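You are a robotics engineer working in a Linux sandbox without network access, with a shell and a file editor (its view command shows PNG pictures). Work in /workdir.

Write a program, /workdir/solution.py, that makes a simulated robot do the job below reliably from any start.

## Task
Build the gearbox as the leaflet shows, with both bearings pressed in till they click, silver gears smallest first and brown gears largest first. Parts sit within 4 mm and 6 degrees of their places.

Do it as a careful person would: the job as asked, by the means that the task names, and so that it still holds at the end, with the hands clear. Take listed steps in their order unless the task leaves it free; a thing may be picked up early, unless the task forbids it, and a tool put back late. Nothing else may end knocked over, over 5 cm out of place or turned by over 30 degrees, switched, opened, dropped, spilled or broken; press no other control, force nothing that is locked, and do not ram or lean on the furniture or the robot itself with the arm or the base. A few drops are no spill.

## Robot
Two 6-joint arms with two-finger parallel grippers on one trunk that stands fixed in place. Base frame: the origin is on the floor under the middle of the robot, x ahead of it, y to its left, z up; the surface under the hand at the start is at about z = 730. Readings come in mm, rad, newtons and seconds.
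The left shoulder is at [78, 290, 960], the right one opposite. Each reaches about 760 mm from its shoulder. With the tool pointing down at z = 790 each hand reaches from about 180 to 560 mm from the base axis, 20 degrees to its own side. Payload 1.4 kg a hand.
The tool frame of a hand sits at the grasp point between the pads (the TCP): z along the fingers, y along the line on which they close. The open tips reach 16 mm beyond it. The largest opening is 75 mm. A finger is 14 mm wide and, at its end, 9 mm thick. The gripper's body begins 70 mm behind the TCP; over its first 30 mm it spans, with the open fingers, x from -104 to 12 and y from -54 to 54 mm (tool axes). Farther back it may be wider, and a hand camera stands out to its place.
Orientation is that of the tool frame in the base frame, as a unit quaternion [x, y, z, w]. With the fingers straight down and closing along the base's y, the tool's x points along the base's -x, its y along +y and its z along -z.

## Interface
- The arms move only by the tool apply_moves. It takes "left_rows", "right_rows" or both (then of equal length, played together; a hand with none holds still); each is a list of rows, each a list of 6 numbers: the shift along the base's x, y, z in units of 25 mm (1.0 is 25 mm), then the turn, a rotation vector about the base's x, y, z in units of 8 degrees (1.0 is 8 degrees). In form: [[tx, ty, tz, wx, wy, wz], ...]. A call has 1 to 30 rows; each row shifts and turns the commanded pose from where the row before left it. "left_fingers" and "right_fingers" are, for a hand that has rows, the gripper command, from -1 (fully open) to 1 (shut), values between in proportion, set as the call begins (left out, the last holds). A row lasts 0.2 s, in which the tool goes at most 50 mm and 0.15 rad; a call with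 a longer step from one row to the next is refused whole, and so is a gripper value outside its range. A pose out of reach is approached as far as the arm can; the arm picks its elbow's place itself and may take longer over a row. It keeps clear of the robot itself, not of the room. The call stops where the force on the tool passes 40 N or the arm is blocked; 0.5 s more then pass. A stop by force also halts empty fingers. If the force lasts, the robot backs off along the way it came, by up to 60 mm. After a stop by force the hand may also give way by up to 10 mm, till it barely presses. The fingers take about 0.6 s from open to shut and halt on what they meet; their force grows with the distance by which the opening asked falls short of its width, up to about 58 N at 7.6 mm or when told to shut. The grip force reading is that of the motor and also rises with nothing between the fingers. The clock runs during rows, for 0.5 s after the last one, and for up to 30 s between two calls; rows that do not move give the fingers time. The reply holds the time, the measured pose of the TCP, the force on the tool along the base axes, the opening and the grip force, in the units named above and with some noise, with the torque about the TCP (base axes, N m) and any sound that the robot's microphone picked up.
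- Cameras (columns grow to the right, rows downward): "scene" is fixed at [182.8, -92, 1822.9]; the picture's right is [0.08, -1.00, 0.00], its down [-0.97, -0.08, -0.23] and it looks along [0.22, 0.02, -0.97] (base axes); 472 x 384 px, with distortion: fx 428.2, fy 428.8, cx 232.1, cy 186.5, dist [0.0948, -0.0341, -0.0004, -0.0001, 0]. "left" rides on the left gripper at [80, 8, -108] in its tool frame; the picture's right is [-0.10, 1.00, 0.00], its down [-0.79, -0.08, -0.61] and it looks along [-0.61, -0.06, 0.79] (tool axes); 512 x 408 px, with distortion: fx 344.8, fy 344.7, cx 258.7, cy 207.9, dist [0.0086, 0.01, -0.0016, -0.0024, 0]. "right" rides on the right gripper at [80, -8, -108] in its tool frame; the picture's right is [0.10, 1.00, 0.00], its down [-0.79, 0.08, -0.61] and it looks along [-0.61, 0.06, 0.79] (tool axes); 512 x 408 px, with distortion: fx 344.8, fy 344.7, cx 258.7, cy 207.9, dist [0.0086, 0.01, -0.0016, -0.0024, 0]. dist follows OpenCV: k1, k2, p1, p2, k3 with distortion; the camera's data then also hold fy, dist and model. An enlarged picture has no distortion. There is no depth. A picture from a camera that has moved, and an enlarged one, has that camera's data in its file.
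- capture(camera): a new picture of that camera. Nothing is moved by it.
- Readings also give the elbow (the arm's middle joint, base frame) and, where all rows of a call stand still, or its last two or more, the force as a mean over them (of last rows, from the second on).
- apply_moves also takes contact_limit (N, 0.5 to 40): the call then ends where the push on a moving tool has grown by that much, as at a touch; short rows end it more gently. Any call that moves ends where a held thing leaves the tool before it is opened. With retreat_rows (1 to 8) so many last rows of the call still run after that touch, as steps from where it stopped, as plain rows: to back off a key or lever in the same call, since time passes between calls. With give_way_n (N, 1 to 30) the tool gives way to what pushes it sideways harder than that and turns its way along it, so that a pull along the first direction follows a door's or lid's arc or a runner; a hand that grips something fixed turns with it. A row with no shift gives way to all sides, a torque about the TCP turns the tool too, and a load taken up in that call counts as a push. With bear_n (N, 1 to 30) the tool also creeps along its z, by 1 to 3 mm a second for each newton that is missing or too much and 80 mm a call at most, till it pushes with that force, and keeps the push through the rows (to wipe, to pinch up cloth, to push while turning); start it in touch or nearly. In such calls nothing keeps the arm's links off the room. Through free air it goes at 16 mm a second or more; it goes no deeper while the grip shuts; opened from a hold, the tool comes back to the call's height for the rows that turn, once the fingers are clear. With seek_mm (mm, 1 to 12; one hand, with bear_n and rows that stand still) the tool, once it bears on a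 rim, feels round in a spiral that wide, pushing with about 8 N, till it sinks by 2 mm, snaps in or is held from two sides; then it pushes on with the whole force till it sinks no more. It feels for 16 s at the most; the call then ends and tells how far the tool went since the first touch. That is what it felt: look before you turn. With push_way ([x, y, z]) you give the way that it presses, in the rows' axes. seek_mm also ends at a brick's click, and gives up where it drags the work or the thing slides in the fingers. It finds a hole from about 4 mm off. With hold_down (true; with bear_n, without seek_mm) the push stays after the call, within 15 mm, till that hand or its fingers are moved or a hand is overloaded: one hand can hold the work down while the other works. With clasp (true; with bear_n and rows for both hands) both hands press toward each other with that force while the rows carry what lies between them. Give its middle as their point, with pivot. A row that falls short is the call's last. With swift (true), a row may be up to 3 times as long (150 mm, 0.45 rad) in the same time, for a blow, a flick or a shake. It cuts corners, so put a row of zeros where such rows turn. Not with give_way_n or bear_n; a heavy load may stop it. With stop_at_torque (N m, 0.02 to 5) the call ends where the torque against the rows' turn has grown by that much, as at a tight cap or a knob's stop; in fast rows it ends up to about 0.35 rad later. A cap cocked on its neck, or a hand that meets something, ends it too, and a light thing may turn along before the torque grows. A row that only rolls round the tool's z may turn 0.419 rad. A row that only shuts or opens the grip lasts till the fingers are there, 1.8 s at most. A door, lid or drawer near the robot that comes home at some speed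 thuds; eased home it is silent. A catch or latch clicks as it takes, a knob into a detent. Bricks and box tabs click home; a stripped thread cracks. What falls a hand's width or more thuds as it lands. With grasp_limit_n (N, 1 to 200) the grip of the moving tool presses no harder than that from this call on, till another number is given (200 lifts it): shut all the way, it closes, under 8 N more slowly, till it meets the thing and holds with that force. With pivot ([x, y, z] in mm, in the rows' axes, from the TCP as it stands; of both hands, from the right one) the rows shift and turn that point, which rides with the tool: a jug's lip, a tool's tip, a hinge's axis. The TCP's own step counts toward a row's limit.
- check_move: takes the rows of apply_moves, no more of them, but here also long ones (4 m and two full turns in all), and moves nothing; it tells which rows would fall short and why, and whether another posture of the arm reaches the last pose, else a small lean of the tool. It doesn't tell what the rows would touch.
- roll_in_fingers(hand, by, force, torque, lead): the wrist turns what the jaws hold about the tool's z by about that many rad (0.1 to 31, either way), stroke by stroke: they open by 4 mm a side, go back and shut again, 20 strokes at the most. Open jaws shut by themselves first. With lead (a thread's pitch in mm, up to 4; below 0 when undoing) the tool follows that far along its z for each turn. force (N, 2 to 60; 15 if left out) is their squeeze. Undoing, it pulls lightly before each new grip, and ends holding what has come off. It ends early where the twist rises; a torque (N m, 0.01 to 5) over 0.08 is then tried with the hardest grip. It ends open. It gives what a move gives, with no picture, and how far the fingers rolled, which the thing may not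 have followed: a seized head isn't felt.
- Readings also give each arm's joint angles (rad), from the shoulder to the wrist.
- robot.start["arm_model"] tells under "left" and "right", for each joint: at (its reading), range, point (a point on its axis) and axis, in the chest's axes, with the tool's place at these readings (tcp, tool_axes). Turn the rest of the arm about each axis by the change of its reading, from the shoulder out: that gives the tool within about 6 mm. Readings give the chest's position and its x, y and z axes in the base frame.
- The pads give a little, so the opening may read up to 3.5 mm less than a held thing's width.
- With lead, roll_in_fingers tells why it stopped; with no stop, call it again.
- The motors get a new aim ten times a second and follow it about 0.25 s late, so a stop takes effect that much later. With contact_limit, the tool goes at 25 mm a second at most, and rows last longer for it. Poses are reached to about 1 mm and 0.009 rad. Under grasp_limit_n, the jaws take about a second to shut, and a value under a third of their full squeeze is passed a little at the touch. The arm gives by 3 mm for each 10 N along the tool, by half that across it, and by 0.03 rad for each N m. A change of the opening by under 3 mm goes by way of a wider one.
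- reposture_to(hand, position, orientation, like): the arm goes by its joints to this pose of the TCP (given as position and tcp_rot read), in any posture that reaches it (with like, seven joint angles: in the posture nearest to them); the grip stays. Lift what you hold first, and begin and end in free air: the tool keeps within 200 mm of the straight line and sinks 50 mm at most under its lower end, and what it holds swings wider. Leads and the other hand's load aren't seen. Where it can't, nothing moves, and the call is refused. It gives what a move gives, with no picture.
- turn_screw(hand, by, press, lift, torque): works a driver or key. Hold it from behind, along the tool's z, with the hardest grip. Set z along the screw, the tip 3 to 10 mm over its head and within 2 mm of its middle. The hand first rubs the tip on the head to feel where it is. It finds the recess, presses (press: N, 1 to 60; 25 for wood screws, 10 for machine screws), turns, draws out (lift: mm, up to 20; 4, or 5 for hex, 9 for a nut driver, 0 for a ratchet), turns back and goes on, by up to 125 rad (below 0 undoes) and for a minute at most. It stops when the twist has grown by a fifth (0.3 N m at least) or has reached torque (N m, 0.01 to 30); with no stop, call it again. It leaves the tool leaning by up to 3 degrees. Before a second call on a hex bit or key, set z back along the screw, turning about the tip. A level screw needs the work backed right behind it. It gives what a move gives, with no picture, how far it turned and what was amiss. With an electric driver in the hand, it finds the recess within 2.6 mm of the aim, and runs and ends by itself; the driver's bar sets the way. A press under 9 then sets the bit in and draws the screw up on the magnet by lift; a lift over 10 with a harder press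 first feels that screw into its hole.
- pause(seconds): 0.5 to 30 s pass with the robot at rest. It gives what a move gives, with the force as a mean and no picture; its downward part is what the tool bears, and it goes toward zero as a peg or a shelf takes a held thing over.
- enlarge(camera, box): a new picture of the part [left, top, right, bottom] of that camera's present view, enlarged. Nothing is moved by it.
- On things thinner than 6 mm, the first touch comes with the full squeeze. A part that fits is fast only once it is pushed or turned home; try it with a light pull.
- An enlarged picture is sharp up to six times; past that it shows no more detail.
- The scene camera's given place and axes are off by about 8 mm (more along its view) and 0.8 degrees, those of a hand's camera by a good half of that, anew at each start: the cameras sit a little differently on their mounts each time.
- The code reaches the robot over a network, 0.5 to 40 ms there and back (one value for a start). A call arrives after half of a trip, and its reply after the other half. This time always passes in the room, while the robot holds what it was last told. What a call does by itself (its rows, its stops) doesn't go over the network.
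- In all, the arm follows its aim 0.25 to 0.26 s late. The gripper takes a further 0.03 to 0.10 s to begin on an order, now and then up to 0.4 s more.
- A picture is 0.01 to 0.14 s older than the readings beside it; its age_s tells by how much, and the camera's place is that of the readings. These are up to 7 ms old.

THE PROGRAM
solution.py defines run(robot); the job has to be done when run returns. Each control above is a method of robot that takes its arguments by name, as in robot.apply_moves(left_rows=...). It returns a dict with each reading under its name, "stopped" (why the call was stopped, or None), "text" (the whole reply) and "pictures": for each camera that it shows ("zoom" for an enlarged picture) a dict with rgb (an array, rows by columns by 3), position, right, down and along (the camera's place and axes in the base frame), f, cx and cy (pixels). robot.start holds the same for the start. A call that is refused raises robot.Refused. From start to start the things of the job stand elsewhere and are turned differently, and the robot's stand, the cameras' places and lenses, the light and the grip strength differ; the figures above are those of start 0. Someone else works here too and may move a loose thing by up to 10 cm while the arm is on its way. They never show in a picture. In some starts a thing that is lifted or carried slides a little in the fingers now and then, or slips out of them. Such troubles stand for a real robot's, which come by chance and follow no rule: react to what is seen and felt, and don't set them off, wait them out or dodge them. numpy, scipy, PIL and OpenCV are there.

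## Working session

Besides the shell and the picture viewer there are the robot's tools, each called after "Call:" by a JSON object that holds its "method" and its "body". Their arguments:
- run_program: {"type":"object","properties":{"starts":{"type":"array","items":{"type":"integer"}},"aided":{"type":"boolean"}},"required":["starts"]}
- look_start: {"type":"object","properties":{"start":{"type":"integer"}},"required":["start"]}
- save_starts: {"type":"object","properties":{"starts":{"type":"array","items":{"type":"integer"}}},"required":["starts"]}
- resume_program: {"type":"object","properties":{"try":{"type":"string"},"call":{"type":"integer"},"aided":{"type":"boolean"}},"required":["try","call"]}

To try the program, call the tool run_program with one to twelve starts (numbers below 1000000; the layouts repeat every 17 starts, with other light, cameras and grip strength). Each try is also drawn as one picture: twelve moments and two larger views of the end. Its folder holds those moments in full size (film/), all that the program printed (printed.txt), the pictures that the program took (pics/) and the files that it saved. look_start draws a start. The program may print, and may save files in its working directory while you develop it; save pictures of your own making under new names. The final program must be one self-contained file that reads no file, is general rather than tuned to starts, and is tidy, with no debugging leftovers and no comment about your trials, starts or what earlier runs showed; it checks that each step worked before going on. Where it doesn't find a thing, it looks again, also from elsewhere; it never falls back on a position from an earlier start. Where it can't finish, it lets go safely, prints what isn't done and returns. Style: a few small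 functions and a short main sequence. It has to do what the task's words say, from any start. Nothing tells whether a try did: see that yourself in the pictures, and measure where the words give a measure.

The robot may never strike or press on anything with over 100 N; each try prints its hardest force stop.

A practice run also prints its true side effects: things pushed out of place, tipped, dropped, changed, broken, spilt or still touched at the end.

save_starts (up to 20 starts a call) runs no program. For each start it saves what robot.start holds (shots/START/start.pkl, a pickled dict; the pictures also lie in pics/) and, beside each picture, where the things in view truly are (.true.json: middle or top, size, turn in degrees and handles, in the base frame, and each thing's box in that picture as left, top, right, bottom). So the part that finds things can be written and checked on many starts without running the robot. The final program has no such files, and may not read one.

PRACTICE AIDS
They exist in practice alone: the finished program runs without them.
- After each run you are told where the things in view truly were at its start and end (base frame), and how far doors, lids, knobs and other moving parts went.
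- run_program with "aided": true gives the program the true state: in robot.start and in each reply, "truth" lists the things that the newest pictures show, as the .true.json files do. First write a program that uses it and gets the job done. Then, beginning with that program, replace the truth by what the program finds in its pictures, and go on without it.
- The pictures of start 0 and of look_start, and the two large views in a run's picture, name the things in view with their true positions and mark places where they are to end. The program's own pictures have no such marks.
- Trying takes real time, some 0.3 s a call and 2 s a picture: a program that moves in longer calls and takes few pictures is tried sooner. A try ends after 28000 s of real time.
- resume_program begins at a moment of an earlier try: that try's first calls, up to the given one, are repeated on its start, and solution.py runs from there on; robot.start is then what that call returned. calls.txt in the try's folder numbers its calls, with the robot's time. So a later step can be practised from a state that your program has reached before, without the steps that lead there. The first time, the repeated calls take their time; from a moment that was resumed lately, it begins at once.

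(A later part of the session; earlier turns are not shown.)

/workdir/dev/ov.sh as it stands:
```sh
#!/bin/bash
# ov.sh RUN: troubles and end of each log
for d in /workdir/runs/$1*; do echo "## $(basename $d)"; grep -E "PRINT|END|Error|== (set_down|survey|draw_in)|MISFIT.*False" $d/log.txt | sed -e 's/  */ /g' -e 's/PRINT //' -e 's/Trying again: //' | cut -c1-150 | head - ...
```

Call:
{"method": "run_program", "body": {"starts": [54,62,53,56,63,65,57,60,67,69,72,66]}}

```text
start 54: the program ran to its end; ended at 960 s after 592 calls; force stops 0; side effects: none; picture: runs/039_start54/film.png
truly, at the start (base frame, mm): silver gear shaft middle [300.0, 343.0, 769.0], turned -42.0 degrees; small silver gear middle [590.0, 248.0, 736.0], turned -136.0 degrees; medium silver gear middle [458.0, -138.0, 736.0], turned -174.0 degrees; large silver gear middle [580.0, -150.0, 740.0], turned 71.0 degrees; brown gear shaft middle [402.0, 313.0, 769.0], turned 111.0 degrees; large brown gear middle [568.0, 8.0, 740.0], turned -53.0 degrees; medium brown gear middle [503.0, 304.0, 736.0], turned -11.0 degrees; small brown gear middle [442.0, -219.0, 736.0], turned 170.0 degrees; shaft bridge middle [316.0, -253.0, 736.0], turned -128.0 degrees; small red-sealed bearing middle [255.0, -70.0, 734.0], turned -9.0 degrees; large red-sealed bearing middle [291.0, 56.0, 741.0], turned -79.0 degrees; shaft block middle [375.0, 203.0, 742.0], turned -90.0 degrees; yellow bump stop middle [340.0, 480.0, 741.0], turned -90.0 degrees; black spring cap middle [440.0, 460.0, 739.0], turned -90.0 degrees; long gear tray middle [568.0, -37.0, 735.0], turned -91.0 degrees
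truly, at the end (base frame, mm): silver gear shaft middle [375.0, 16.0, 782.0], turned 127.0 degrees; small silver gear middle [375.0, 17.0, 773.0], turned 34.0 degrees; medium silver gear middle [375.0, 16.0, 786.0], turned -45.0 degrees; large silver gear middle [375.0, 17.0, 799.0], turned 126.0 degrees; brown gear shaft middle [375.0, -26.0, 782.0], turned 20.0 degrees; large brown gear middle [374.0, -27.0, 773.0], turned -150.0 degrees; medium brown gear middle [375.0, -26.0, 786.0], turned -118.0 degrees; small brown gear middle [375.0, -27.0, 799.0], turned -114.0 degrees; shaft bridge middle [375.0, -5.0, 813.0], turned -90.0 degrees; large red-sealed bearing middle [375.0, -26.0, 758.0], turned -113.0 degrees; yellow bump stop middle [340.0, 480.0, 741.0], turned -90.0 degrees; cork clutch disc middle [368.0, -435.0, 744.0], turned -90.0 degrees; black spring cap middle [440.0, 460.0, 739.0], turned -90.0 degrees; cork clutch disc middle [368.0, -579.0, 744.0], turned -76.0 degrees; ribbed drain board middle [440.0, -507.0, 736.0], turned -90.0 degrees; spring collar middle [340.0, 710.0, 739.0], turned -90.0 degrees
fitted 11 loose False

start 62: the program ran to its end; ended at 1730 s after 1002 calls; force stops 0; side effects: none; picture: runs/039_start62/film.png
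truly, at the start (base frame, mm): silver gear shaft middle [471.0, 53.0, 777.0], turned -177.0 degrees; small silver gear middle [377.0, -103.0, 736.0], turned -129.0 degrees; medium silver gear middle [446.0, -264.0, 736.0], turned 12.0 degrees; large silver gear middle [625.0, 104.0, 740.0], turned 18.0 degrees; brown gear shaft middle [397.0, 229.0, 742.0], turned 13.0 degrees; large brown gear middle [666.0, -8.0, 740.0], turned 22.0 degrees; medium brown gear middle [490.0, 278.0, 736.0], turned -83.0 degrees; small brown gear middle [757.0, -366.0, 736.0], turned 42.0 degrees; shaft bridge middle [451.0, -364.0, 736.0], turned 29.0 degrees; small red-sealed bearing middle [548.0, -31.0, 742.0], turned -102.0 degrees; large red-sealed bearing middle [629.0, 209.0, 736.0], turned 34.0 degrees; yellow bump stop middle [440.0, 380.0, 741.0], turned -90.0 degrees; spring collar middle [440.0, 610.0, 739.0], turned -90.0 degrees; shaft block middle [444.0, 102.0, 742.0], turned -94.0 degrees; black spring cap middle [540.0, 360.0, 739.0], turned -90.0 degrees; red shock spring middle [610.0, 600.0, 787.0], turned -90.0 degrees
truly, at the end (base frame, mm): silver gear shaft middle [475.0, -84.0, 782.0], turned 173.0 degrees; small silver gear middle [377.0, -103.0, 736.0], turned -129.0 degrees; medium silver gear middle [446.0, -264.0, 736.0], turned 12.0 degrees; large silver gear middle [625.0, 104.0, 740.0], turned 18.0 degrees; brown gear shaft middle [564.0, 224.0, 742.0], turned 127.0 degrees; large brown gear middle [666.0, -8.0, 740.0], turned 22.0 degrees; medium brown gear middle [450.0, 328.0, 736.0], turned -83.0 degrees; small brown gear middle [757.0, -366.0, 736.0], turned 42.0 degrees; shaft bridge middle [451.0, -364.0, 736.0], turned 29.0 degrees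; small red-sealed bearing middle [475.0, -83.0, 760.0], turned -170.0 degrees; large red-sealed bearing middle [475.0, -127.0, 758.0], turned -5.0 degrees; yellow bump stop middle [440.0, 380.0, 741.0], turned -90.0 degrees; spring collar middle [440.0, 610.0, 739.0], turned -90.0 degrees; cork clutch disc middle [468.0, -535.0, 744.0], turned -90.0 degrees; black spring cap middle [540.0, 360.0, 739.0], turned -90.0 degrees
fitted 3 loose False

start 53: the program ran to its end; ended at 1181 s after 681 calls; force stops 0; side effects: none; picture: runs/039_start53/film.png
truly, at the start (base frame, mm): silver gear shaft middle [422.0, 342.0, 769.0], turned 71.0 degrees; small silver gear middle [527.0, 212.0, 740.0], turned 144.0 degrees; medium silver gear middle [381.0, -83.0, 736.0], turned 148.0 degrees; large silver gear middle [227.0, 121.0, 736.0], turned 13.0 degrees; brown gear shaft middle [319.0, 325.0, 777.0], turned -7.0 degrees; large brown gear middle [500.0, 86.0, 740.0], turned 68.0 degrees; medium brown gear middle [484.0, 307.0, 740.0], turned -9.0 degrees; small brown gear middle [574.0, -20.0, 736.0], turned 52.0 degrees; shaft bridge middle [248.0, -149.0, 736.0], turned -90.0 degrees; small red-sealed bearing middle [489.0, 427.0, 734.0], turned -154.0 degrees; large red-sealed bearing middle [411.0, 141.0, 741.0], turned -100.0 degrees; cork clutch disc middle [318.0, -335.0, 744.0], turned -90.0 degrees; cork clutch disc middle [318.0, -479.0, 744.0], turned -76.0 degrees; ribbed drain board middle [390.0, -407.0, 736.0], turned -90.0 degrees; yellow bump stop middle [290.0, 580.0, 741.0], turned -90.0 degrees; cork clutch disc middle [462.0, -335.0, 744.0], turned -62.0 degrees
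truly, at the end (base frame, mm): silver gear shaft middle [325.0, 117.0, 782.0], turned -43.0 degrees; medium silver gear middle [325.0, 117.0, 786.0], turned 5.0 degrees; large silver gear middle [325.0, 116.0, 799.0], turned 165.0 degrees; brown gear shaft middle [325.0, 74.0, 782.0], turned -140.0 degrees; large brown gear middle [325.0, 74.0, 773.0], turned -25.0 degrees; medium brown gear middle [325.0, 74.0, 786.0], turned -120.0 degrees; small brown gear middle [325.0, 73.0, 799.0], turned 91.0 degrees; shaft bridge middle [325.0, 96.0, 813.0], turned -90.0 degrees; small red-sealed bearing middle [325.0, 117.0, 760.0], turned 130.0 degrees; large red-sealed bearing middle [325.0, 74.0, 758.0], turned -55.0 degrees; cork clutch disc middle [318.0, -479.0, 744.0], turned -76.0 degrees; yellow bump stop middle [290.0, 580.0, 741.0], turned -90.0 degrees; cork clutch disc middle [318.0, -335.0, 744.0], turned -90.0 degrees; shaft block middle [304.0, 337.0, 742.0], turned -98.0 degrees; black spring cap middle [390.0, 560.0, 739.0], turned -90.0 degrees; ribbed drain board middle [390.0, -407.0, 736.0], turned -90.0 degrees
fitted 11 loose False

start 56: the program ran to its end; ended at 1234 s after 724 calls; force stops 0; side effects: none; picture: runs/039_start56/film.png
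truly, at the start (base frame, mm): silver gear shaft middle [450.0, 55.0, 746.0], turned 74.0 degrees; small silver gear middle [250.0, 279.0, 736.0], turned 58.0 degrees; medium silver gear middle [301.0, -304.0, 736.0], turned 152.0 degrees; large silver gear middle [510.0, -290.0, 740.0], turned 103.0 degrees; brown gear shaft middle [311.0, -167.0, 777.0], turned -44.0 degrees; large brown gear middle [495.0, 92.0, 740.0], turned 114.0 degrees; medium brown gear middle [465.0, 172.0, 740.0], turned 60.0 degrees; small brown gear middle [487.0, -47.0, 740.0], turned 12.0 degrees; shaft bridge middle [231.0, -162.0, 736.0], turned 93.0 degrees; small red-sealed bearing middle [225.0, 203.0, 734.0], turned 145.0 degrees; large red-sealed bearing middle [226.0, 32.0, 736.0], turned -75.0 degrees; yellow bump stop middle [290.0, 430.0, 741.0], turned -90.0 degrees; black spring cap middle [390.0, 410.0, 739.0], turned -90.0 degrees; long gear tray middle [498.0, -71.0, 735.0], turned -89.0 degrees; spring collar middle [290.0, 660.0, 739.0], turned -90.0 degrees; red shock spring middle [460.0, 650.0, 787.0], turned -90.0 degrees
truly, at the end (base frame, mm): silver gear shaft middle [325.0, -33.0, 782.0], turned 139.0 degrees; small silver gear middle [325.0, -33.0, 773.0], turned 146.0 degrees; medium silver gear middle [325.0, -34.0, 786.0], turned 173.0 degrees; large silver gear middle [325.0, -34.0, 799.0], turned 64.0 degrees; brown gear shaft middle [325.0, -77.0, 782.0], turned -30.0 degrees; large brown gear middle [325.0, -77.0, 773.0], turned 18.0 degrees; medium brown gear middle [325.0, -77.0, 786.0], turned -36.0 degrees; small brown gear middle [325.0, -77.0, 799.0], turned 15.0 degrees; shaft bridge middle [325.0, -56.0, 813.0], turned 90.0 degrees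; small red-sealed bearing middle [325.0, -33.0, 760.0], turned 136.0 degrees; yellow bump stop middle [290.0, 430.0, 741.0], turned -90.0 degrees; cork clutch disc middle [318.0, -485.0, 744.0], turned -90.0 degrees; black spring cap middle [390.0, 410.0, 739.0], turned -90.0 degrees; spring collar middle [290.0, 660.0, 739.0], turned -90.0 degrees; cork clutch disc middle [318.0, -629.0, 744.0], turned -76.0 degrees; ribbed drain board middle [390.0, -557.0, 736.0], turned -90.0 degrees
fitted 11 loose False

start 63: the program ran to its end; ended at 1698 s after 906 calls; force stops 1, the hardest at 47 N; side effects: none; picture: runs/039_start63/film.png
truly, at the start (base frame, mm): silver gear shaft middle [313.0, 171.0, 748.0], turned -3.0 degrees; small silver gear middle [631.0, -44.0, 736.0], turned -93.0 degrees; medium silver gear middle [632.0, -290.0, 736.0], turned -178.0 degrees; large silver gear middle [324.0, -149.0, 736.0], turned 152.0 degrees; brown gear shaft middle [389.0, -117.0, 777.0], turned -6.0 degrees; large brown gear middle [543.0, -34.0, 740.0], turned -175.0 degrees; medium brown gear middle [555.0, 221.0, 740.0], turned 128.0 degrees; small brown gear middle [575.0, -127.0, 740.0], turned 92.0 degrees; shaft bridge middle [365.0, -221.0, 736.0], turned -14.0 degrees; small red-sealed bearing middle [584.0, 313.0, 734.0], turned 3.0 degrees; large red-sealed bearing middle [433.0, 312.0, 736.0], turned -56.0 degrees; yellow bump stop middle [340.0, 480.0, 741.0], turned -90.0 degrees; cork clutch disc middle [368.0, -435.0, 744.0], turned -90.0 degrees; cork clutch disc middle [368.0, -579.0, 744.0], turned -76.0 degrees; black spring cap middle [440.0, 460.0, 739.0], turned -90.0 degrees; ribbed drain board middle [440.0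, -507.0, 736.0], turned -90.0 degrees
truly, at the end (base frame, mm): silver gear shaft middle [413.0, 324.0, 740.0], turned -134.0 degrees; small silver gear middle [631.0, -44.0, 736.0], turned -93.0 degrees; medium silver gear middle [632.0, -290.0, 736.0], turned -178.0 degrees; large silver gear middle [324.0, -149.0, 736.0], turned 152.0 degrees; brown gear shaft middle [389.0, -117.0, 777.0], turned -6.0 degrees; large brown gear middle [543.0, -34.0, 740.0], turned -175.0 degrees; medium brown gear middle [555.0, 221.0, 740.0], turned 128.0 degrees; small brown gear middle [575.0, -127.0, 740.0], turned 92.0 degrees; shaft bridge middle [365.0, -221.0, 736.0], turned -14.0 degrees; small red-sealed bearing middle [375.0, 17.0, 760.0], turned -126.0 degrees; large red-sealed bearing middle [375.0, -27.0, 758.0], turned -12.0 degrees; yellow bump stop middle [340.0, 480.0, 741.0], turned -90.0 degrees; cork clutch disc middle [368.0, -435.0, 744.0], turned -90.0 degrees; cork clutch disc middle [368.0, -579.0, 744.0], turned -76.0 degrees; black spring cap middle [440.0, 460.0, 739.0], turned -90.0 degrees; ribbed drain board middle [440.0, -507.0, 736.0], turned -90.0 degrees
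fitted 2 loose False

start 65: the program ran to its end; ended at 1603 s after 908 calls; force stops 0; side effects: none; picture: runs/039_start65/film.png
truly, at the start (base frame, mm): silver gear shaft middle [430.0, -49.0, 747.0], turned -111.0 degrees; small silver gear middle [451.0, 245.0, 736.0], turned -95.0 degrees; medium silver gear middle [490.0, -226.0, 740.0], turned 37.0 degrees; large silver gear middle [257.0, -256.0, 736.0], turned -40.0 degrees; brown gear shaft middle [577.0, -16.0, 769.0], turned -147.0 degrees; large brown gear middle [499.0, 132.0, 740.0], turned -71.0 degrees; medium brown gear middle [226.0, 48.0, 736.0], turned -160.0 degrees; small brown gear middle [490.0, -65.0, 740.0], turned 154.0 degrees; shaft bridge middle [285.0, -189.0, 736.0], turned 177.0 degrees; small red-sealed bearing middle [413.0, -108.0, 738.0], turned -180.0 degrees; large red-sealed bearing middle [442.0, 307.0, 736.0], turned -88.0 degrees; shaft block middle [325.0, 153.0, 742.0], turned -90.0 degrees; long gear tray middle [509.0, -81.0, 735.0], turned -88.0 degrees; cork clutch disc middle [318.0, -485.0, 744.0], turned -90.0 degrees; yellow bump stop middle [290.0, 430.0, 741.0], turned -90.0 degrees; black spring cap middle [390.0, 410.0, 739.0], turned -90.0 degrees
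truly, at the end (base frame, mm): silver gear shaft middle [538.0, 247.0, 740.0], turned 73.0 degrees; small silver gear middle [451.0, 245.0, 736.0], turned -95.0 degrees; medium silver gear middle [491.0, -226.0, 740.0], turned 37.0 degrees; large silver gear middle [257.0, -256.0, 736.0], turned -40.0 degrees; brown gear shaft middle [577.0, -16.0, 769.0], turned -147.0 degrees; large brown gear middle [500.0, 132.0, 740.0], turned -71.0 degrees; medium brown gear middle [226.0, 48.0, 736.0], turned -160.0 degrees; small brown gear middle [490.0, -64.0, 740.0], turned 154.0 degrees; shaft bridge middle [331.0, -322.0, 736.0], turned -170.0 degrees; small red-sealed bearing middle [325.0, -33.0, 760.0], turned 132.0 degrees; large red-sealed bearing middle [325.0, -76.0, 758.0], turned 33.0 degrees; yellow bump stop middle [290.0, 430.0, 741.0], turned -90.0 degrees; cork clutch disc middle [318.0, -485.0, 744.0], turned -90.0 degrees; black spring cap middle [390.0, 410.0, 739.0], turned -90.0 degrees; cork clutch disc middle [318.0, -629.0, 744.0], turned -76.0 degrees; ribbed drain board middle [390.0, -557.0, 736.0], turned -90.0 degrees
fitted 2 loose False

start 57: the program ran to its end; ended at 1080 s after 645 calls; force stops 1, the hardest at 40 N; side effects: none; picture: runs/039_start57/film.png
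truly, at the start (base frame, mm): silver gear shaft middle [609.0, 207.0, 773.0], turned -156.0 degrees; small silver gear middle [573.0, -141.0, 740.0], turned 139.0 degrees; medium silver gear middle [467.0, -42.0, 739.0], turned -34.0 degrees; large silver gear middle [548.0, 68.0, 740.0], turned 91.0 degrees; brown gear shaft middle [288.0, -148.0, 769.0], turned 175.0 degrees; large brown gear middle [371.0, -196.0, 736.0], turned -114.0 degrees; medium brown gear middle [398.0, 342.0, 736.0], turned -178.0 degrees; small brown gear middle [528.0, -298.0, 736.0], turned -99.0 degrees; shaft bridge middle [445.0, -245.0, 736.0], turned -97.0 degrees; small red-sealed bearing middle [478.0, 333.0, 734.0], turned -119.0 degrees; large red-sealed bearing middle [454.0, 24.0, 743.0], turned 70.0 degrees; shaft block middle [375.0, 203.0, 742.0], turned -90.0 degrees; cork clutch disc middle [368.0, -435.0, 744.0], turned -90.0 degrees; cork clutch disc middle [368.0, -579.0, 744.0], turned -76.0 degrees; ribbed drain board middle [440.0, -507.0, 736.0], turned -90.0 degrees; cork clutch disc middle [512.0, -435.0, 744.0], turned -62.0 degrees
truly, at the end (base frame, mm): silver gear shaft middle [375.0, 16.0, 782.0], turned 110.0 degrees; medium silver gear middle [375.0, 16.0, 786.0], turned 10.0 degrees; large silver gear middle [375.0, 17.0, 799.0], turned 20.0 degrees; brown gear shaft middle [375.0, -26.0, 782.0], turned 129.0 degrees; large brown gear middle [375.0, -26.0, 773.0], turned -57.0 degrees; medium brown gear middle [375.0, -26.0, 786.0], turned 62.0 degrees; small brown gear middle [375.0, -27.0, 799.0], turned -80.0 degrees; shaft bridge middle [375.0, -5.0, 813.0], turned -90.0 degrees; small red-sealed bearing middle [375.0, 17.0, 760.0],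 turned 156.0 degrees; large red-sealed bearing middle [375.0, -27.0, 758.0], turned -32.0 degrees; cork clutch disc middle [368.0, -435.0, 744.0], turned -90.0 degrees; cork clutch disc middle [368.0, -579.0, 744.0], turned -76.0 degrees; black spring cap middle [440.0, 460.0, 739.0], turned -90.0 degrees; ribbed drain board middle [440.0, -507.0, 736.0], turned -90.0 degrees; shaft block middle [375.0, 203.0, 742.0], turned -90.0 degrees; cork clutch disc middle [512.0, -435.0, 744.0], turned -62.0 degrees
fitted 11 loose False

start 60: the program ran to its end; ended at 1152 s after 702 calls; force stops 0; side effects: none; picture: runs/039_start60/film.png
truly, at the start (base frame, mm): silver gear shaft middle [285.0, 224.0, 769.0], turned 66.0 degrees; small silver gear middle [455.0, 287.0, 736.0], turned -8.0 degrees; medium silver gear middle [540.0, -367.0, 736.0], turned 157.0 degrees; large silver gear middle [404.0, -186.0, 740.0], turned -54.0 degrees; brown gear shaft middle [261.0, 135.0, 769.0], turned 131.0 degrees; large brown gear middle [600.0, 74.0, 740.0], turned 179.0 degrees; medium brown gear middle [560.0, 161.0, 740.0], turned 166.0 degrees; small brown gear middle [555.0, 13.0, 740.0], turned -178.0 degrees; shaft bridge middle [365.0, -285.0, 736.0], turned -17.0 degrees; small red-sealed bearing middle [352.0, 318.0, 734.0], turned 22.0 degrees; large red-sealed bearing middle [456.0, -4.0, 742.0], turned -115.0 degrees; shaft block middle [375.0, 153.0, 742.0], turned -90.0 degrees; long gear tray middle [571.0, -38.0, 735.0], turned -91.0 degrees; yellow bump stop middle [340.0, 430.0, 741.0], turned -90.0 degrees; black spring cap middle [440.0, 410.0, 739.0], turned -90.0 degrees; cork clutch disc middle [368.0, -485.0,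 744.0], turned -90.0 degrees
truly, at the end (base frame, mm): silver gear shaft middle [375.0, -33.0, 782.0], turned 3.0 degrees; small silver gear middle [375.0, -33.0, 773.0], turned 92.0 degrees; medium silver gear middle [375.0, -33.0, 786.0], turned -150.0 degrees; large silver gear middle [375.0, -33.0, 799.0], turned -110.0 degrees; brown gear shaft middle [375.0, -76.0, 782.0], turned 117.0 degrees; large brown gear middle [375.0, -76.0, 773.0], turned 63.0 degrees; medium brown gear middle [375.0, -76.0, 786.0], turned 146.0 degrees; small brown gear middle [375.0, -76.0, 799.0], turned -149.0 degrees; shaft bridge middle [375.0, -55.0, 813.0], turned 90.0 degrees; small red-sealed bearing middle [375.0, -33.0, 760.0], turned -90.0 degrees; large red-sealed bearing middle [375.0, -76.0, 758.0], turned -38.0 degrees; yellow bump stop middle [340.0, 430.0, 741.0], turned -90.0 degrees; cork clutch disc middle [368.0, -485.0, 744.0], turned -90.0 degrees; black spring cap middle [440.0, 410.0, 739.0], turned -90.0 degrees; cork clutch disc middle [368.0, -629.0, 744.0], turned -76.0 degrees; ribbed drain board middle [440.0, -557.0, 736.0], turned -90.0 degrees
fitted 11 loose False

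start 67: the program ran to its end; ended at 1215 s after 724 calls; force stops 0; side effects: none; picture: runs/039_start67/film.png
truly, at the start (base frame, mm): silver gear shaft middle [398.0, -43.0, 777.0], turned 74.0 degrees; small silver gear middle [289.0, 252.0, 736.0], turned 20.0 degrees; medium silver gear middle [606.0, -402.0, 736.0], turned 71.0 degrees; large silver gear middle [475.0, -140.0, 740.0], turned -79.0 degrees; brown gear shaft middle [229.0, 81.0, 769.0], turned 146.0 degrees; large brown gear middle [493.0, -244.0, 740.0], turned 178.0 degrees; medium brown gear middle [411.0, 238.0, 736.0], turned -134.0 degrees; small brown gear middle [350.0, -353.0, 736.0], turned -124.0 degrees; shaft bridge middle [238.0, -276.0, 736.0], turned 101.0 degrees; small red-sealed bearing middle [478.0, -52.0, 738.0], turned -173.0 degrees; large red-sealed bearing middle [235.0, -28.0, 741.0], turned -145.0 degrees; shaft block middle [325.0, 103.0, 742.0], turned -90.0 degrees; long gear tray middle [495.0, -105.0, 735.0], turned -90.0 degrees; cork clutch disc middle [318.0, -535.0, 744.0], turned -90.0 degrees; yellow bump stop middle [290.0, 380.0, 741.0], turned -90.0 degrees; black spring cap middle [390.0, 360.0, 739.0], turned -90.0 degrees
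truly, at the end (base frame, mm): silver gear shaft middle [325.0, -83.0, 782.0], turned 2.0 degrees; small silver gear middle [325.0, -83.0, 773.0], turned 48.0 degrees; medium silver gear middle [325.0, -83.0, 786.0], turned 125.0 degrees; large silver gear middle [325.0, -83.0, 799.0], turned -25.0 degrees; brown gear shaft middle [325.0, -127.0, 782.0], turned 142.0 degrees; large brown gear middle [325.0, -127.0, 773.0], turned 109.0 degrees; medium brown gear middle [324.0, -127.0, 786.0], turned -164.0 degrees; small brown gear middle [324.0, -127.0, 799.0], turned 159.0 degrees; shaft bridge middle [325.0, -105.0, 813.0], turned -90.0 degrees; small red-sealed bearing middle [325.0, -83.0, 760.0], turned 177.0 degrees; large red-sealed bearing middle [325.0, -127.0, 758.0], turned 175.0 degrees; yellow bump stop middle [290.0, 380.0, 741.0], turned -90.0 degrees; cork clutch disc middle [318.0, -535.0, 744.0], turned -90.0 degrees; spring collar middle [290.0, 610.0, 739.0], turned -90.0 degrees; black spring cap middle [390.0, 360.0, 739.0], turned -90.0 degrees; ribbed drain board middle [390.0, -607.0, 736.0], turned -90.0 degrees
fitted 11 loose False

start 69: the program ran to its end; ended at 1240 s after 781 calls; force stops 0; side effects: none; picture: runs/039_start69/film.png
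truly, at the start (base frame, mm): silver gear shaft middle [579.0, 238.0, 769.0], turned 160.0 degrees; small silver gear middle [599.0, -205.0, 740.0], turned 18.0 degrees; medium silver gear middle [402.0, -403.0, 736.0], turned 132.0 degrees; large silver gear middle [263.0, -129.0, 736.0], turned 61.0 degrees; brown gear shaft middle [298.0, 59.0, 777.0], turned -49.0 degrees; large brown gear middle [445.0, -287.0, 736.0], turned 39.0 degrees; medium brown gear middle [568.0, -116.0, 740.0], turned -7.0 degrees; small brown gear middle [599.0, -332.0, 740.0], turned 170.0 degrees; shaft bridge middle [301.0, -339.0, 736.0], turned 121.0 degrees; small red-sealed bearing middle [470.0, 112.0, 734.0], turned 84.0 degrees; large red-sealed bearing middle [260.0, -23.0, 736.0], turned 167.0 degrees; shaft block middle [375.0, 103.0, 742.0], turned -90.0 degrees; long gear tray middle [560.0, -120.0, 735.0], turned -89.0 degrees; cork clutch disc middle [368.0, -535.0, 744.0], turned -90.0 degrees; yellow bump stop middle [340.0, 380.0, 741.0], turned -90.0 degrees; black spring cap middle [440.0, 360.0, 739.0], turned -90.0 degrees
truly, at the end (base frame, mm): silver gear shaft middle [375.0, -83.0, 782.0], turned 52.0 degrees; medium silver gear middle [375.0, -84.0, 786.0], turned -174.0 degrees; large silver gear middle [375.0, -84.0, 799.0], turned 76.0 degrees; brown gear shaft middle [375.0, -127.0, 782.0], turned -35.0 degrees; large brown gear middle [374.0, -127.0, 773.0], turned -18.0 degrees; medium brown gear middle [375.0, -127.0, 786.0], turned -74.0 degrees; small brown gear middle [374.0, -127.0, 799.0], turned 116.0 degrees; shaft bridge middle [375.0, -105.0, 813.0], turned -90.0 degrees; small red-sealed bearing middle [375.0, -83.0, 760.0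], turned 14.0 degrees; large red-sealed bearing middle [375.0, -127.0, 758.0], turned -167.0 degrees; yellow bump stop middle [340.0, 380.0, 741.0], turned -90.0 degrees; cork clutch disc middle [368.0, -535.0, 744.0], turned -90.0 degrees; black spring cap middle [440.0, 360.0, 739.0], turned -90.0 degrees; cork clutch disc middle [368.0, -679.0, 744.0], turned -76.0 degrees; ribbed drain board middle [440.0, -607.0, 736.0], turned -90.0 degrees; cork clutch disc middle [512.0, -535.0, 744.0], turned -62.0 degrees
fitted 11 loose False

start 72: the program ran to its end; ended at 1240 s after 754 calls; force stops 0; side effects: none; picture: runs/039_start72/film.png
truly, at the start (base frame, mm): silver gear shaft middle [579.0, 237.0, 769.0], turned -79.0 degrees; small silver gear middle [580.0, 32.0, 736.0], turned 117.0 degrees; medium silver gear middle [475.0, -135.0, 740.0], turned -71.0 degrees; large silver gear middle [414.0, 11.0, 740.0], turned 16.0 degrees; brown gear shaft middle [338.0, 275.0, 777.0], turned -16.0 degrees; large brown gear middle [495.0, 90.0, 740.0], turned -52.0 degrees; medium brown gear middle [220.0, 88.0, 736.0], turned 77.0 degrees; small brown gear middle [490.0, -46.0, 740.0], turned -26.0 degrees; shaft bridge middle [327.0, -198.0, 736.0], turned -73.0 degrees; small red-sealed bearing middle [440.0, 254.0, 744.0], turned 87.0 degrees; cork clutch disc middle [318.0, -385.0, 744.0], turned -90.0 degrees; shaft block middle [329.0, 238.0, 742.0], turned -90.0 degrees; cork clutch disc middle [318.0, -529.0, 744.0], turned -76.0 degrees; ribbed drain board middle [390.0, -457.0, 736.0], turned -90.0 degrees; cork clutch disc middle [462.0, -385.0, 744.0], turned -62.0 degrees; cork clutch disc middle [462.0, -529.0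, 744.0], turned -48.0 degrees
truly, at the end (base frame, mm): silver gear shaft middle [325.0, 66.0, 782.0], turned 124.0 degrees; small silver gear middle [325.0, 66.0, 773.0], turned 15.0 degrees; medium silver gear middle [325.0, 66.0, 786.0], turned 15.0 degrees; large silver gear middle [325.0, 67.0, 799.0], turned -101.0 degrees; brown gear shaft middle [325.0, 24.0, 782.0], turned -85.0 degrees; large brown gear middle [325.0, 24.0, 773.0], turned -131.0 degrees; medium brown gear middle [325.0, 24.0, 786.0], turned -8.0 degrees; small brown gear middle [325.0, 24.0, 799.0], turned -52.0 degrees; shaft bridge middle [325.0, 45.0, 813.0], turned 90.0 degrees; small red-sealed bearing middle [325.0, 67.0, 760.0], turned 30.0 degrees; yellow bump stop middle [290.0, 530.0, 741.0], turned -90.0 degrees; cork clutch disc middle [318.0, -385.0, 744.0], turned -90.0 degrees; cork clutch disc middle [318.0, -529.0, 744.0], turned -76.0 degrees; black spring cap middle [390.0, 510.0, 739.0], turned -90.0 degrees; ribbed drain board middle [390.0, -457.0, 736.0], turned -90.0 degrees; shaft block middle [329.0, 238.0, 742.0], turned -90.0 degrees
fitted 11 loose False

start 66: the program ran to its end; ended at 1184 s after 706 calls; force stops 0; side effects: none; picture: runs/039_start66/film.png
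truly, at the start (base frame, mm): silver gear shaft middle [447.0, -87.0, 777.0], turned -143.0 degrees; small silver gear middle [563.0, 252.0, 740.0], turned -114.0 degrees; medium silver gear middle [331.0, -247.0, 736.0], turned 100.0 degrees; large silver gear middle [276.0, -94.0, 736.0], turned 145.0 degrees; brown gear shaft middle [414.0, 315.0, 769.0], turned 123.0 degrees; large brown gear middle [551.0, 51.0, 740.0], turned -50.0 degrees; medium brown gear middle [534.0, -108.0, 740.0], turned -175.0 degrees; small brown gear middle [280.0, 53.0, 736.0], turned 102.0 degrees; shaft bridge middle [370.0, -175.0, 736.0], turned -175.0 degrees; small red-sealed bearing middle [311.0, 307.0, 734.0], turned -134.0 degrees; large red-sealed bearing middle [615.0, 134.0, 743.0], turned -47.0 degrees; shaft block middle [375.0, 203.0, 742.0], turned -90.0 degrees; long gear tray middle [552.0, 6.0, 735.0], turned -88.0 degrees; cork clutch disc middle [368.0, -435.0, 744.0], turned -90.0 degrees; cork clutch disc middle [512.0, -435.0, 744.0], turned -62.0 degrees
truly, at the end (base frame, mm): silver gear shaft middle [375.0, 17.0, 782.0], turned 162.0 degrees; medium silver gear middle [375.0, 17.0, 786.0], turned 142.0 degrees; large silver gear middle [375.0, 17.0, 799.0], turned -104.0 degrees; brown gear shaft middle [375.0, -26.0, 782.0], turned 22.0 degrees; large brown gear middle [375.0, -26.0, 773.0], turned -151.0 degrees; medium brown gear middle [375.0, -26.0, 786.0], turned -124.0 degrees; small brown gear middle [374.0, -26.0, 799.0], turned 101.0 degrees; shaft bridge middle [375.0, -5.0, 813.0], turned -90.0 degrees; small red-sealed bearing middle [375.0, 17.0, 760.0], turned 60.0 degrees; large red-sealed bearing middle [375.0, -26.0, 758.0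], turned 1.0 degrees; yellow bump stop middle [340.0, 480.0, 741.0], turned -90.0 degrees; cork clutch disc middle [368.0, -435.0, 744.0], turned -90.0 degrees; cork clutch disc middle [368.0, -579.0, 744.0], turned -76.0 degrees; black spring cap middle [440.0, 460.0, 739.0], turned -90.0 degrees; ribbed drain board middle [440.0, -507.0, 736.0], turned -90.0 degrees; cork clutch disc middle [512.0, -435.0, 744.0], turned -62.0 degrees
fitted 11 loose False
```

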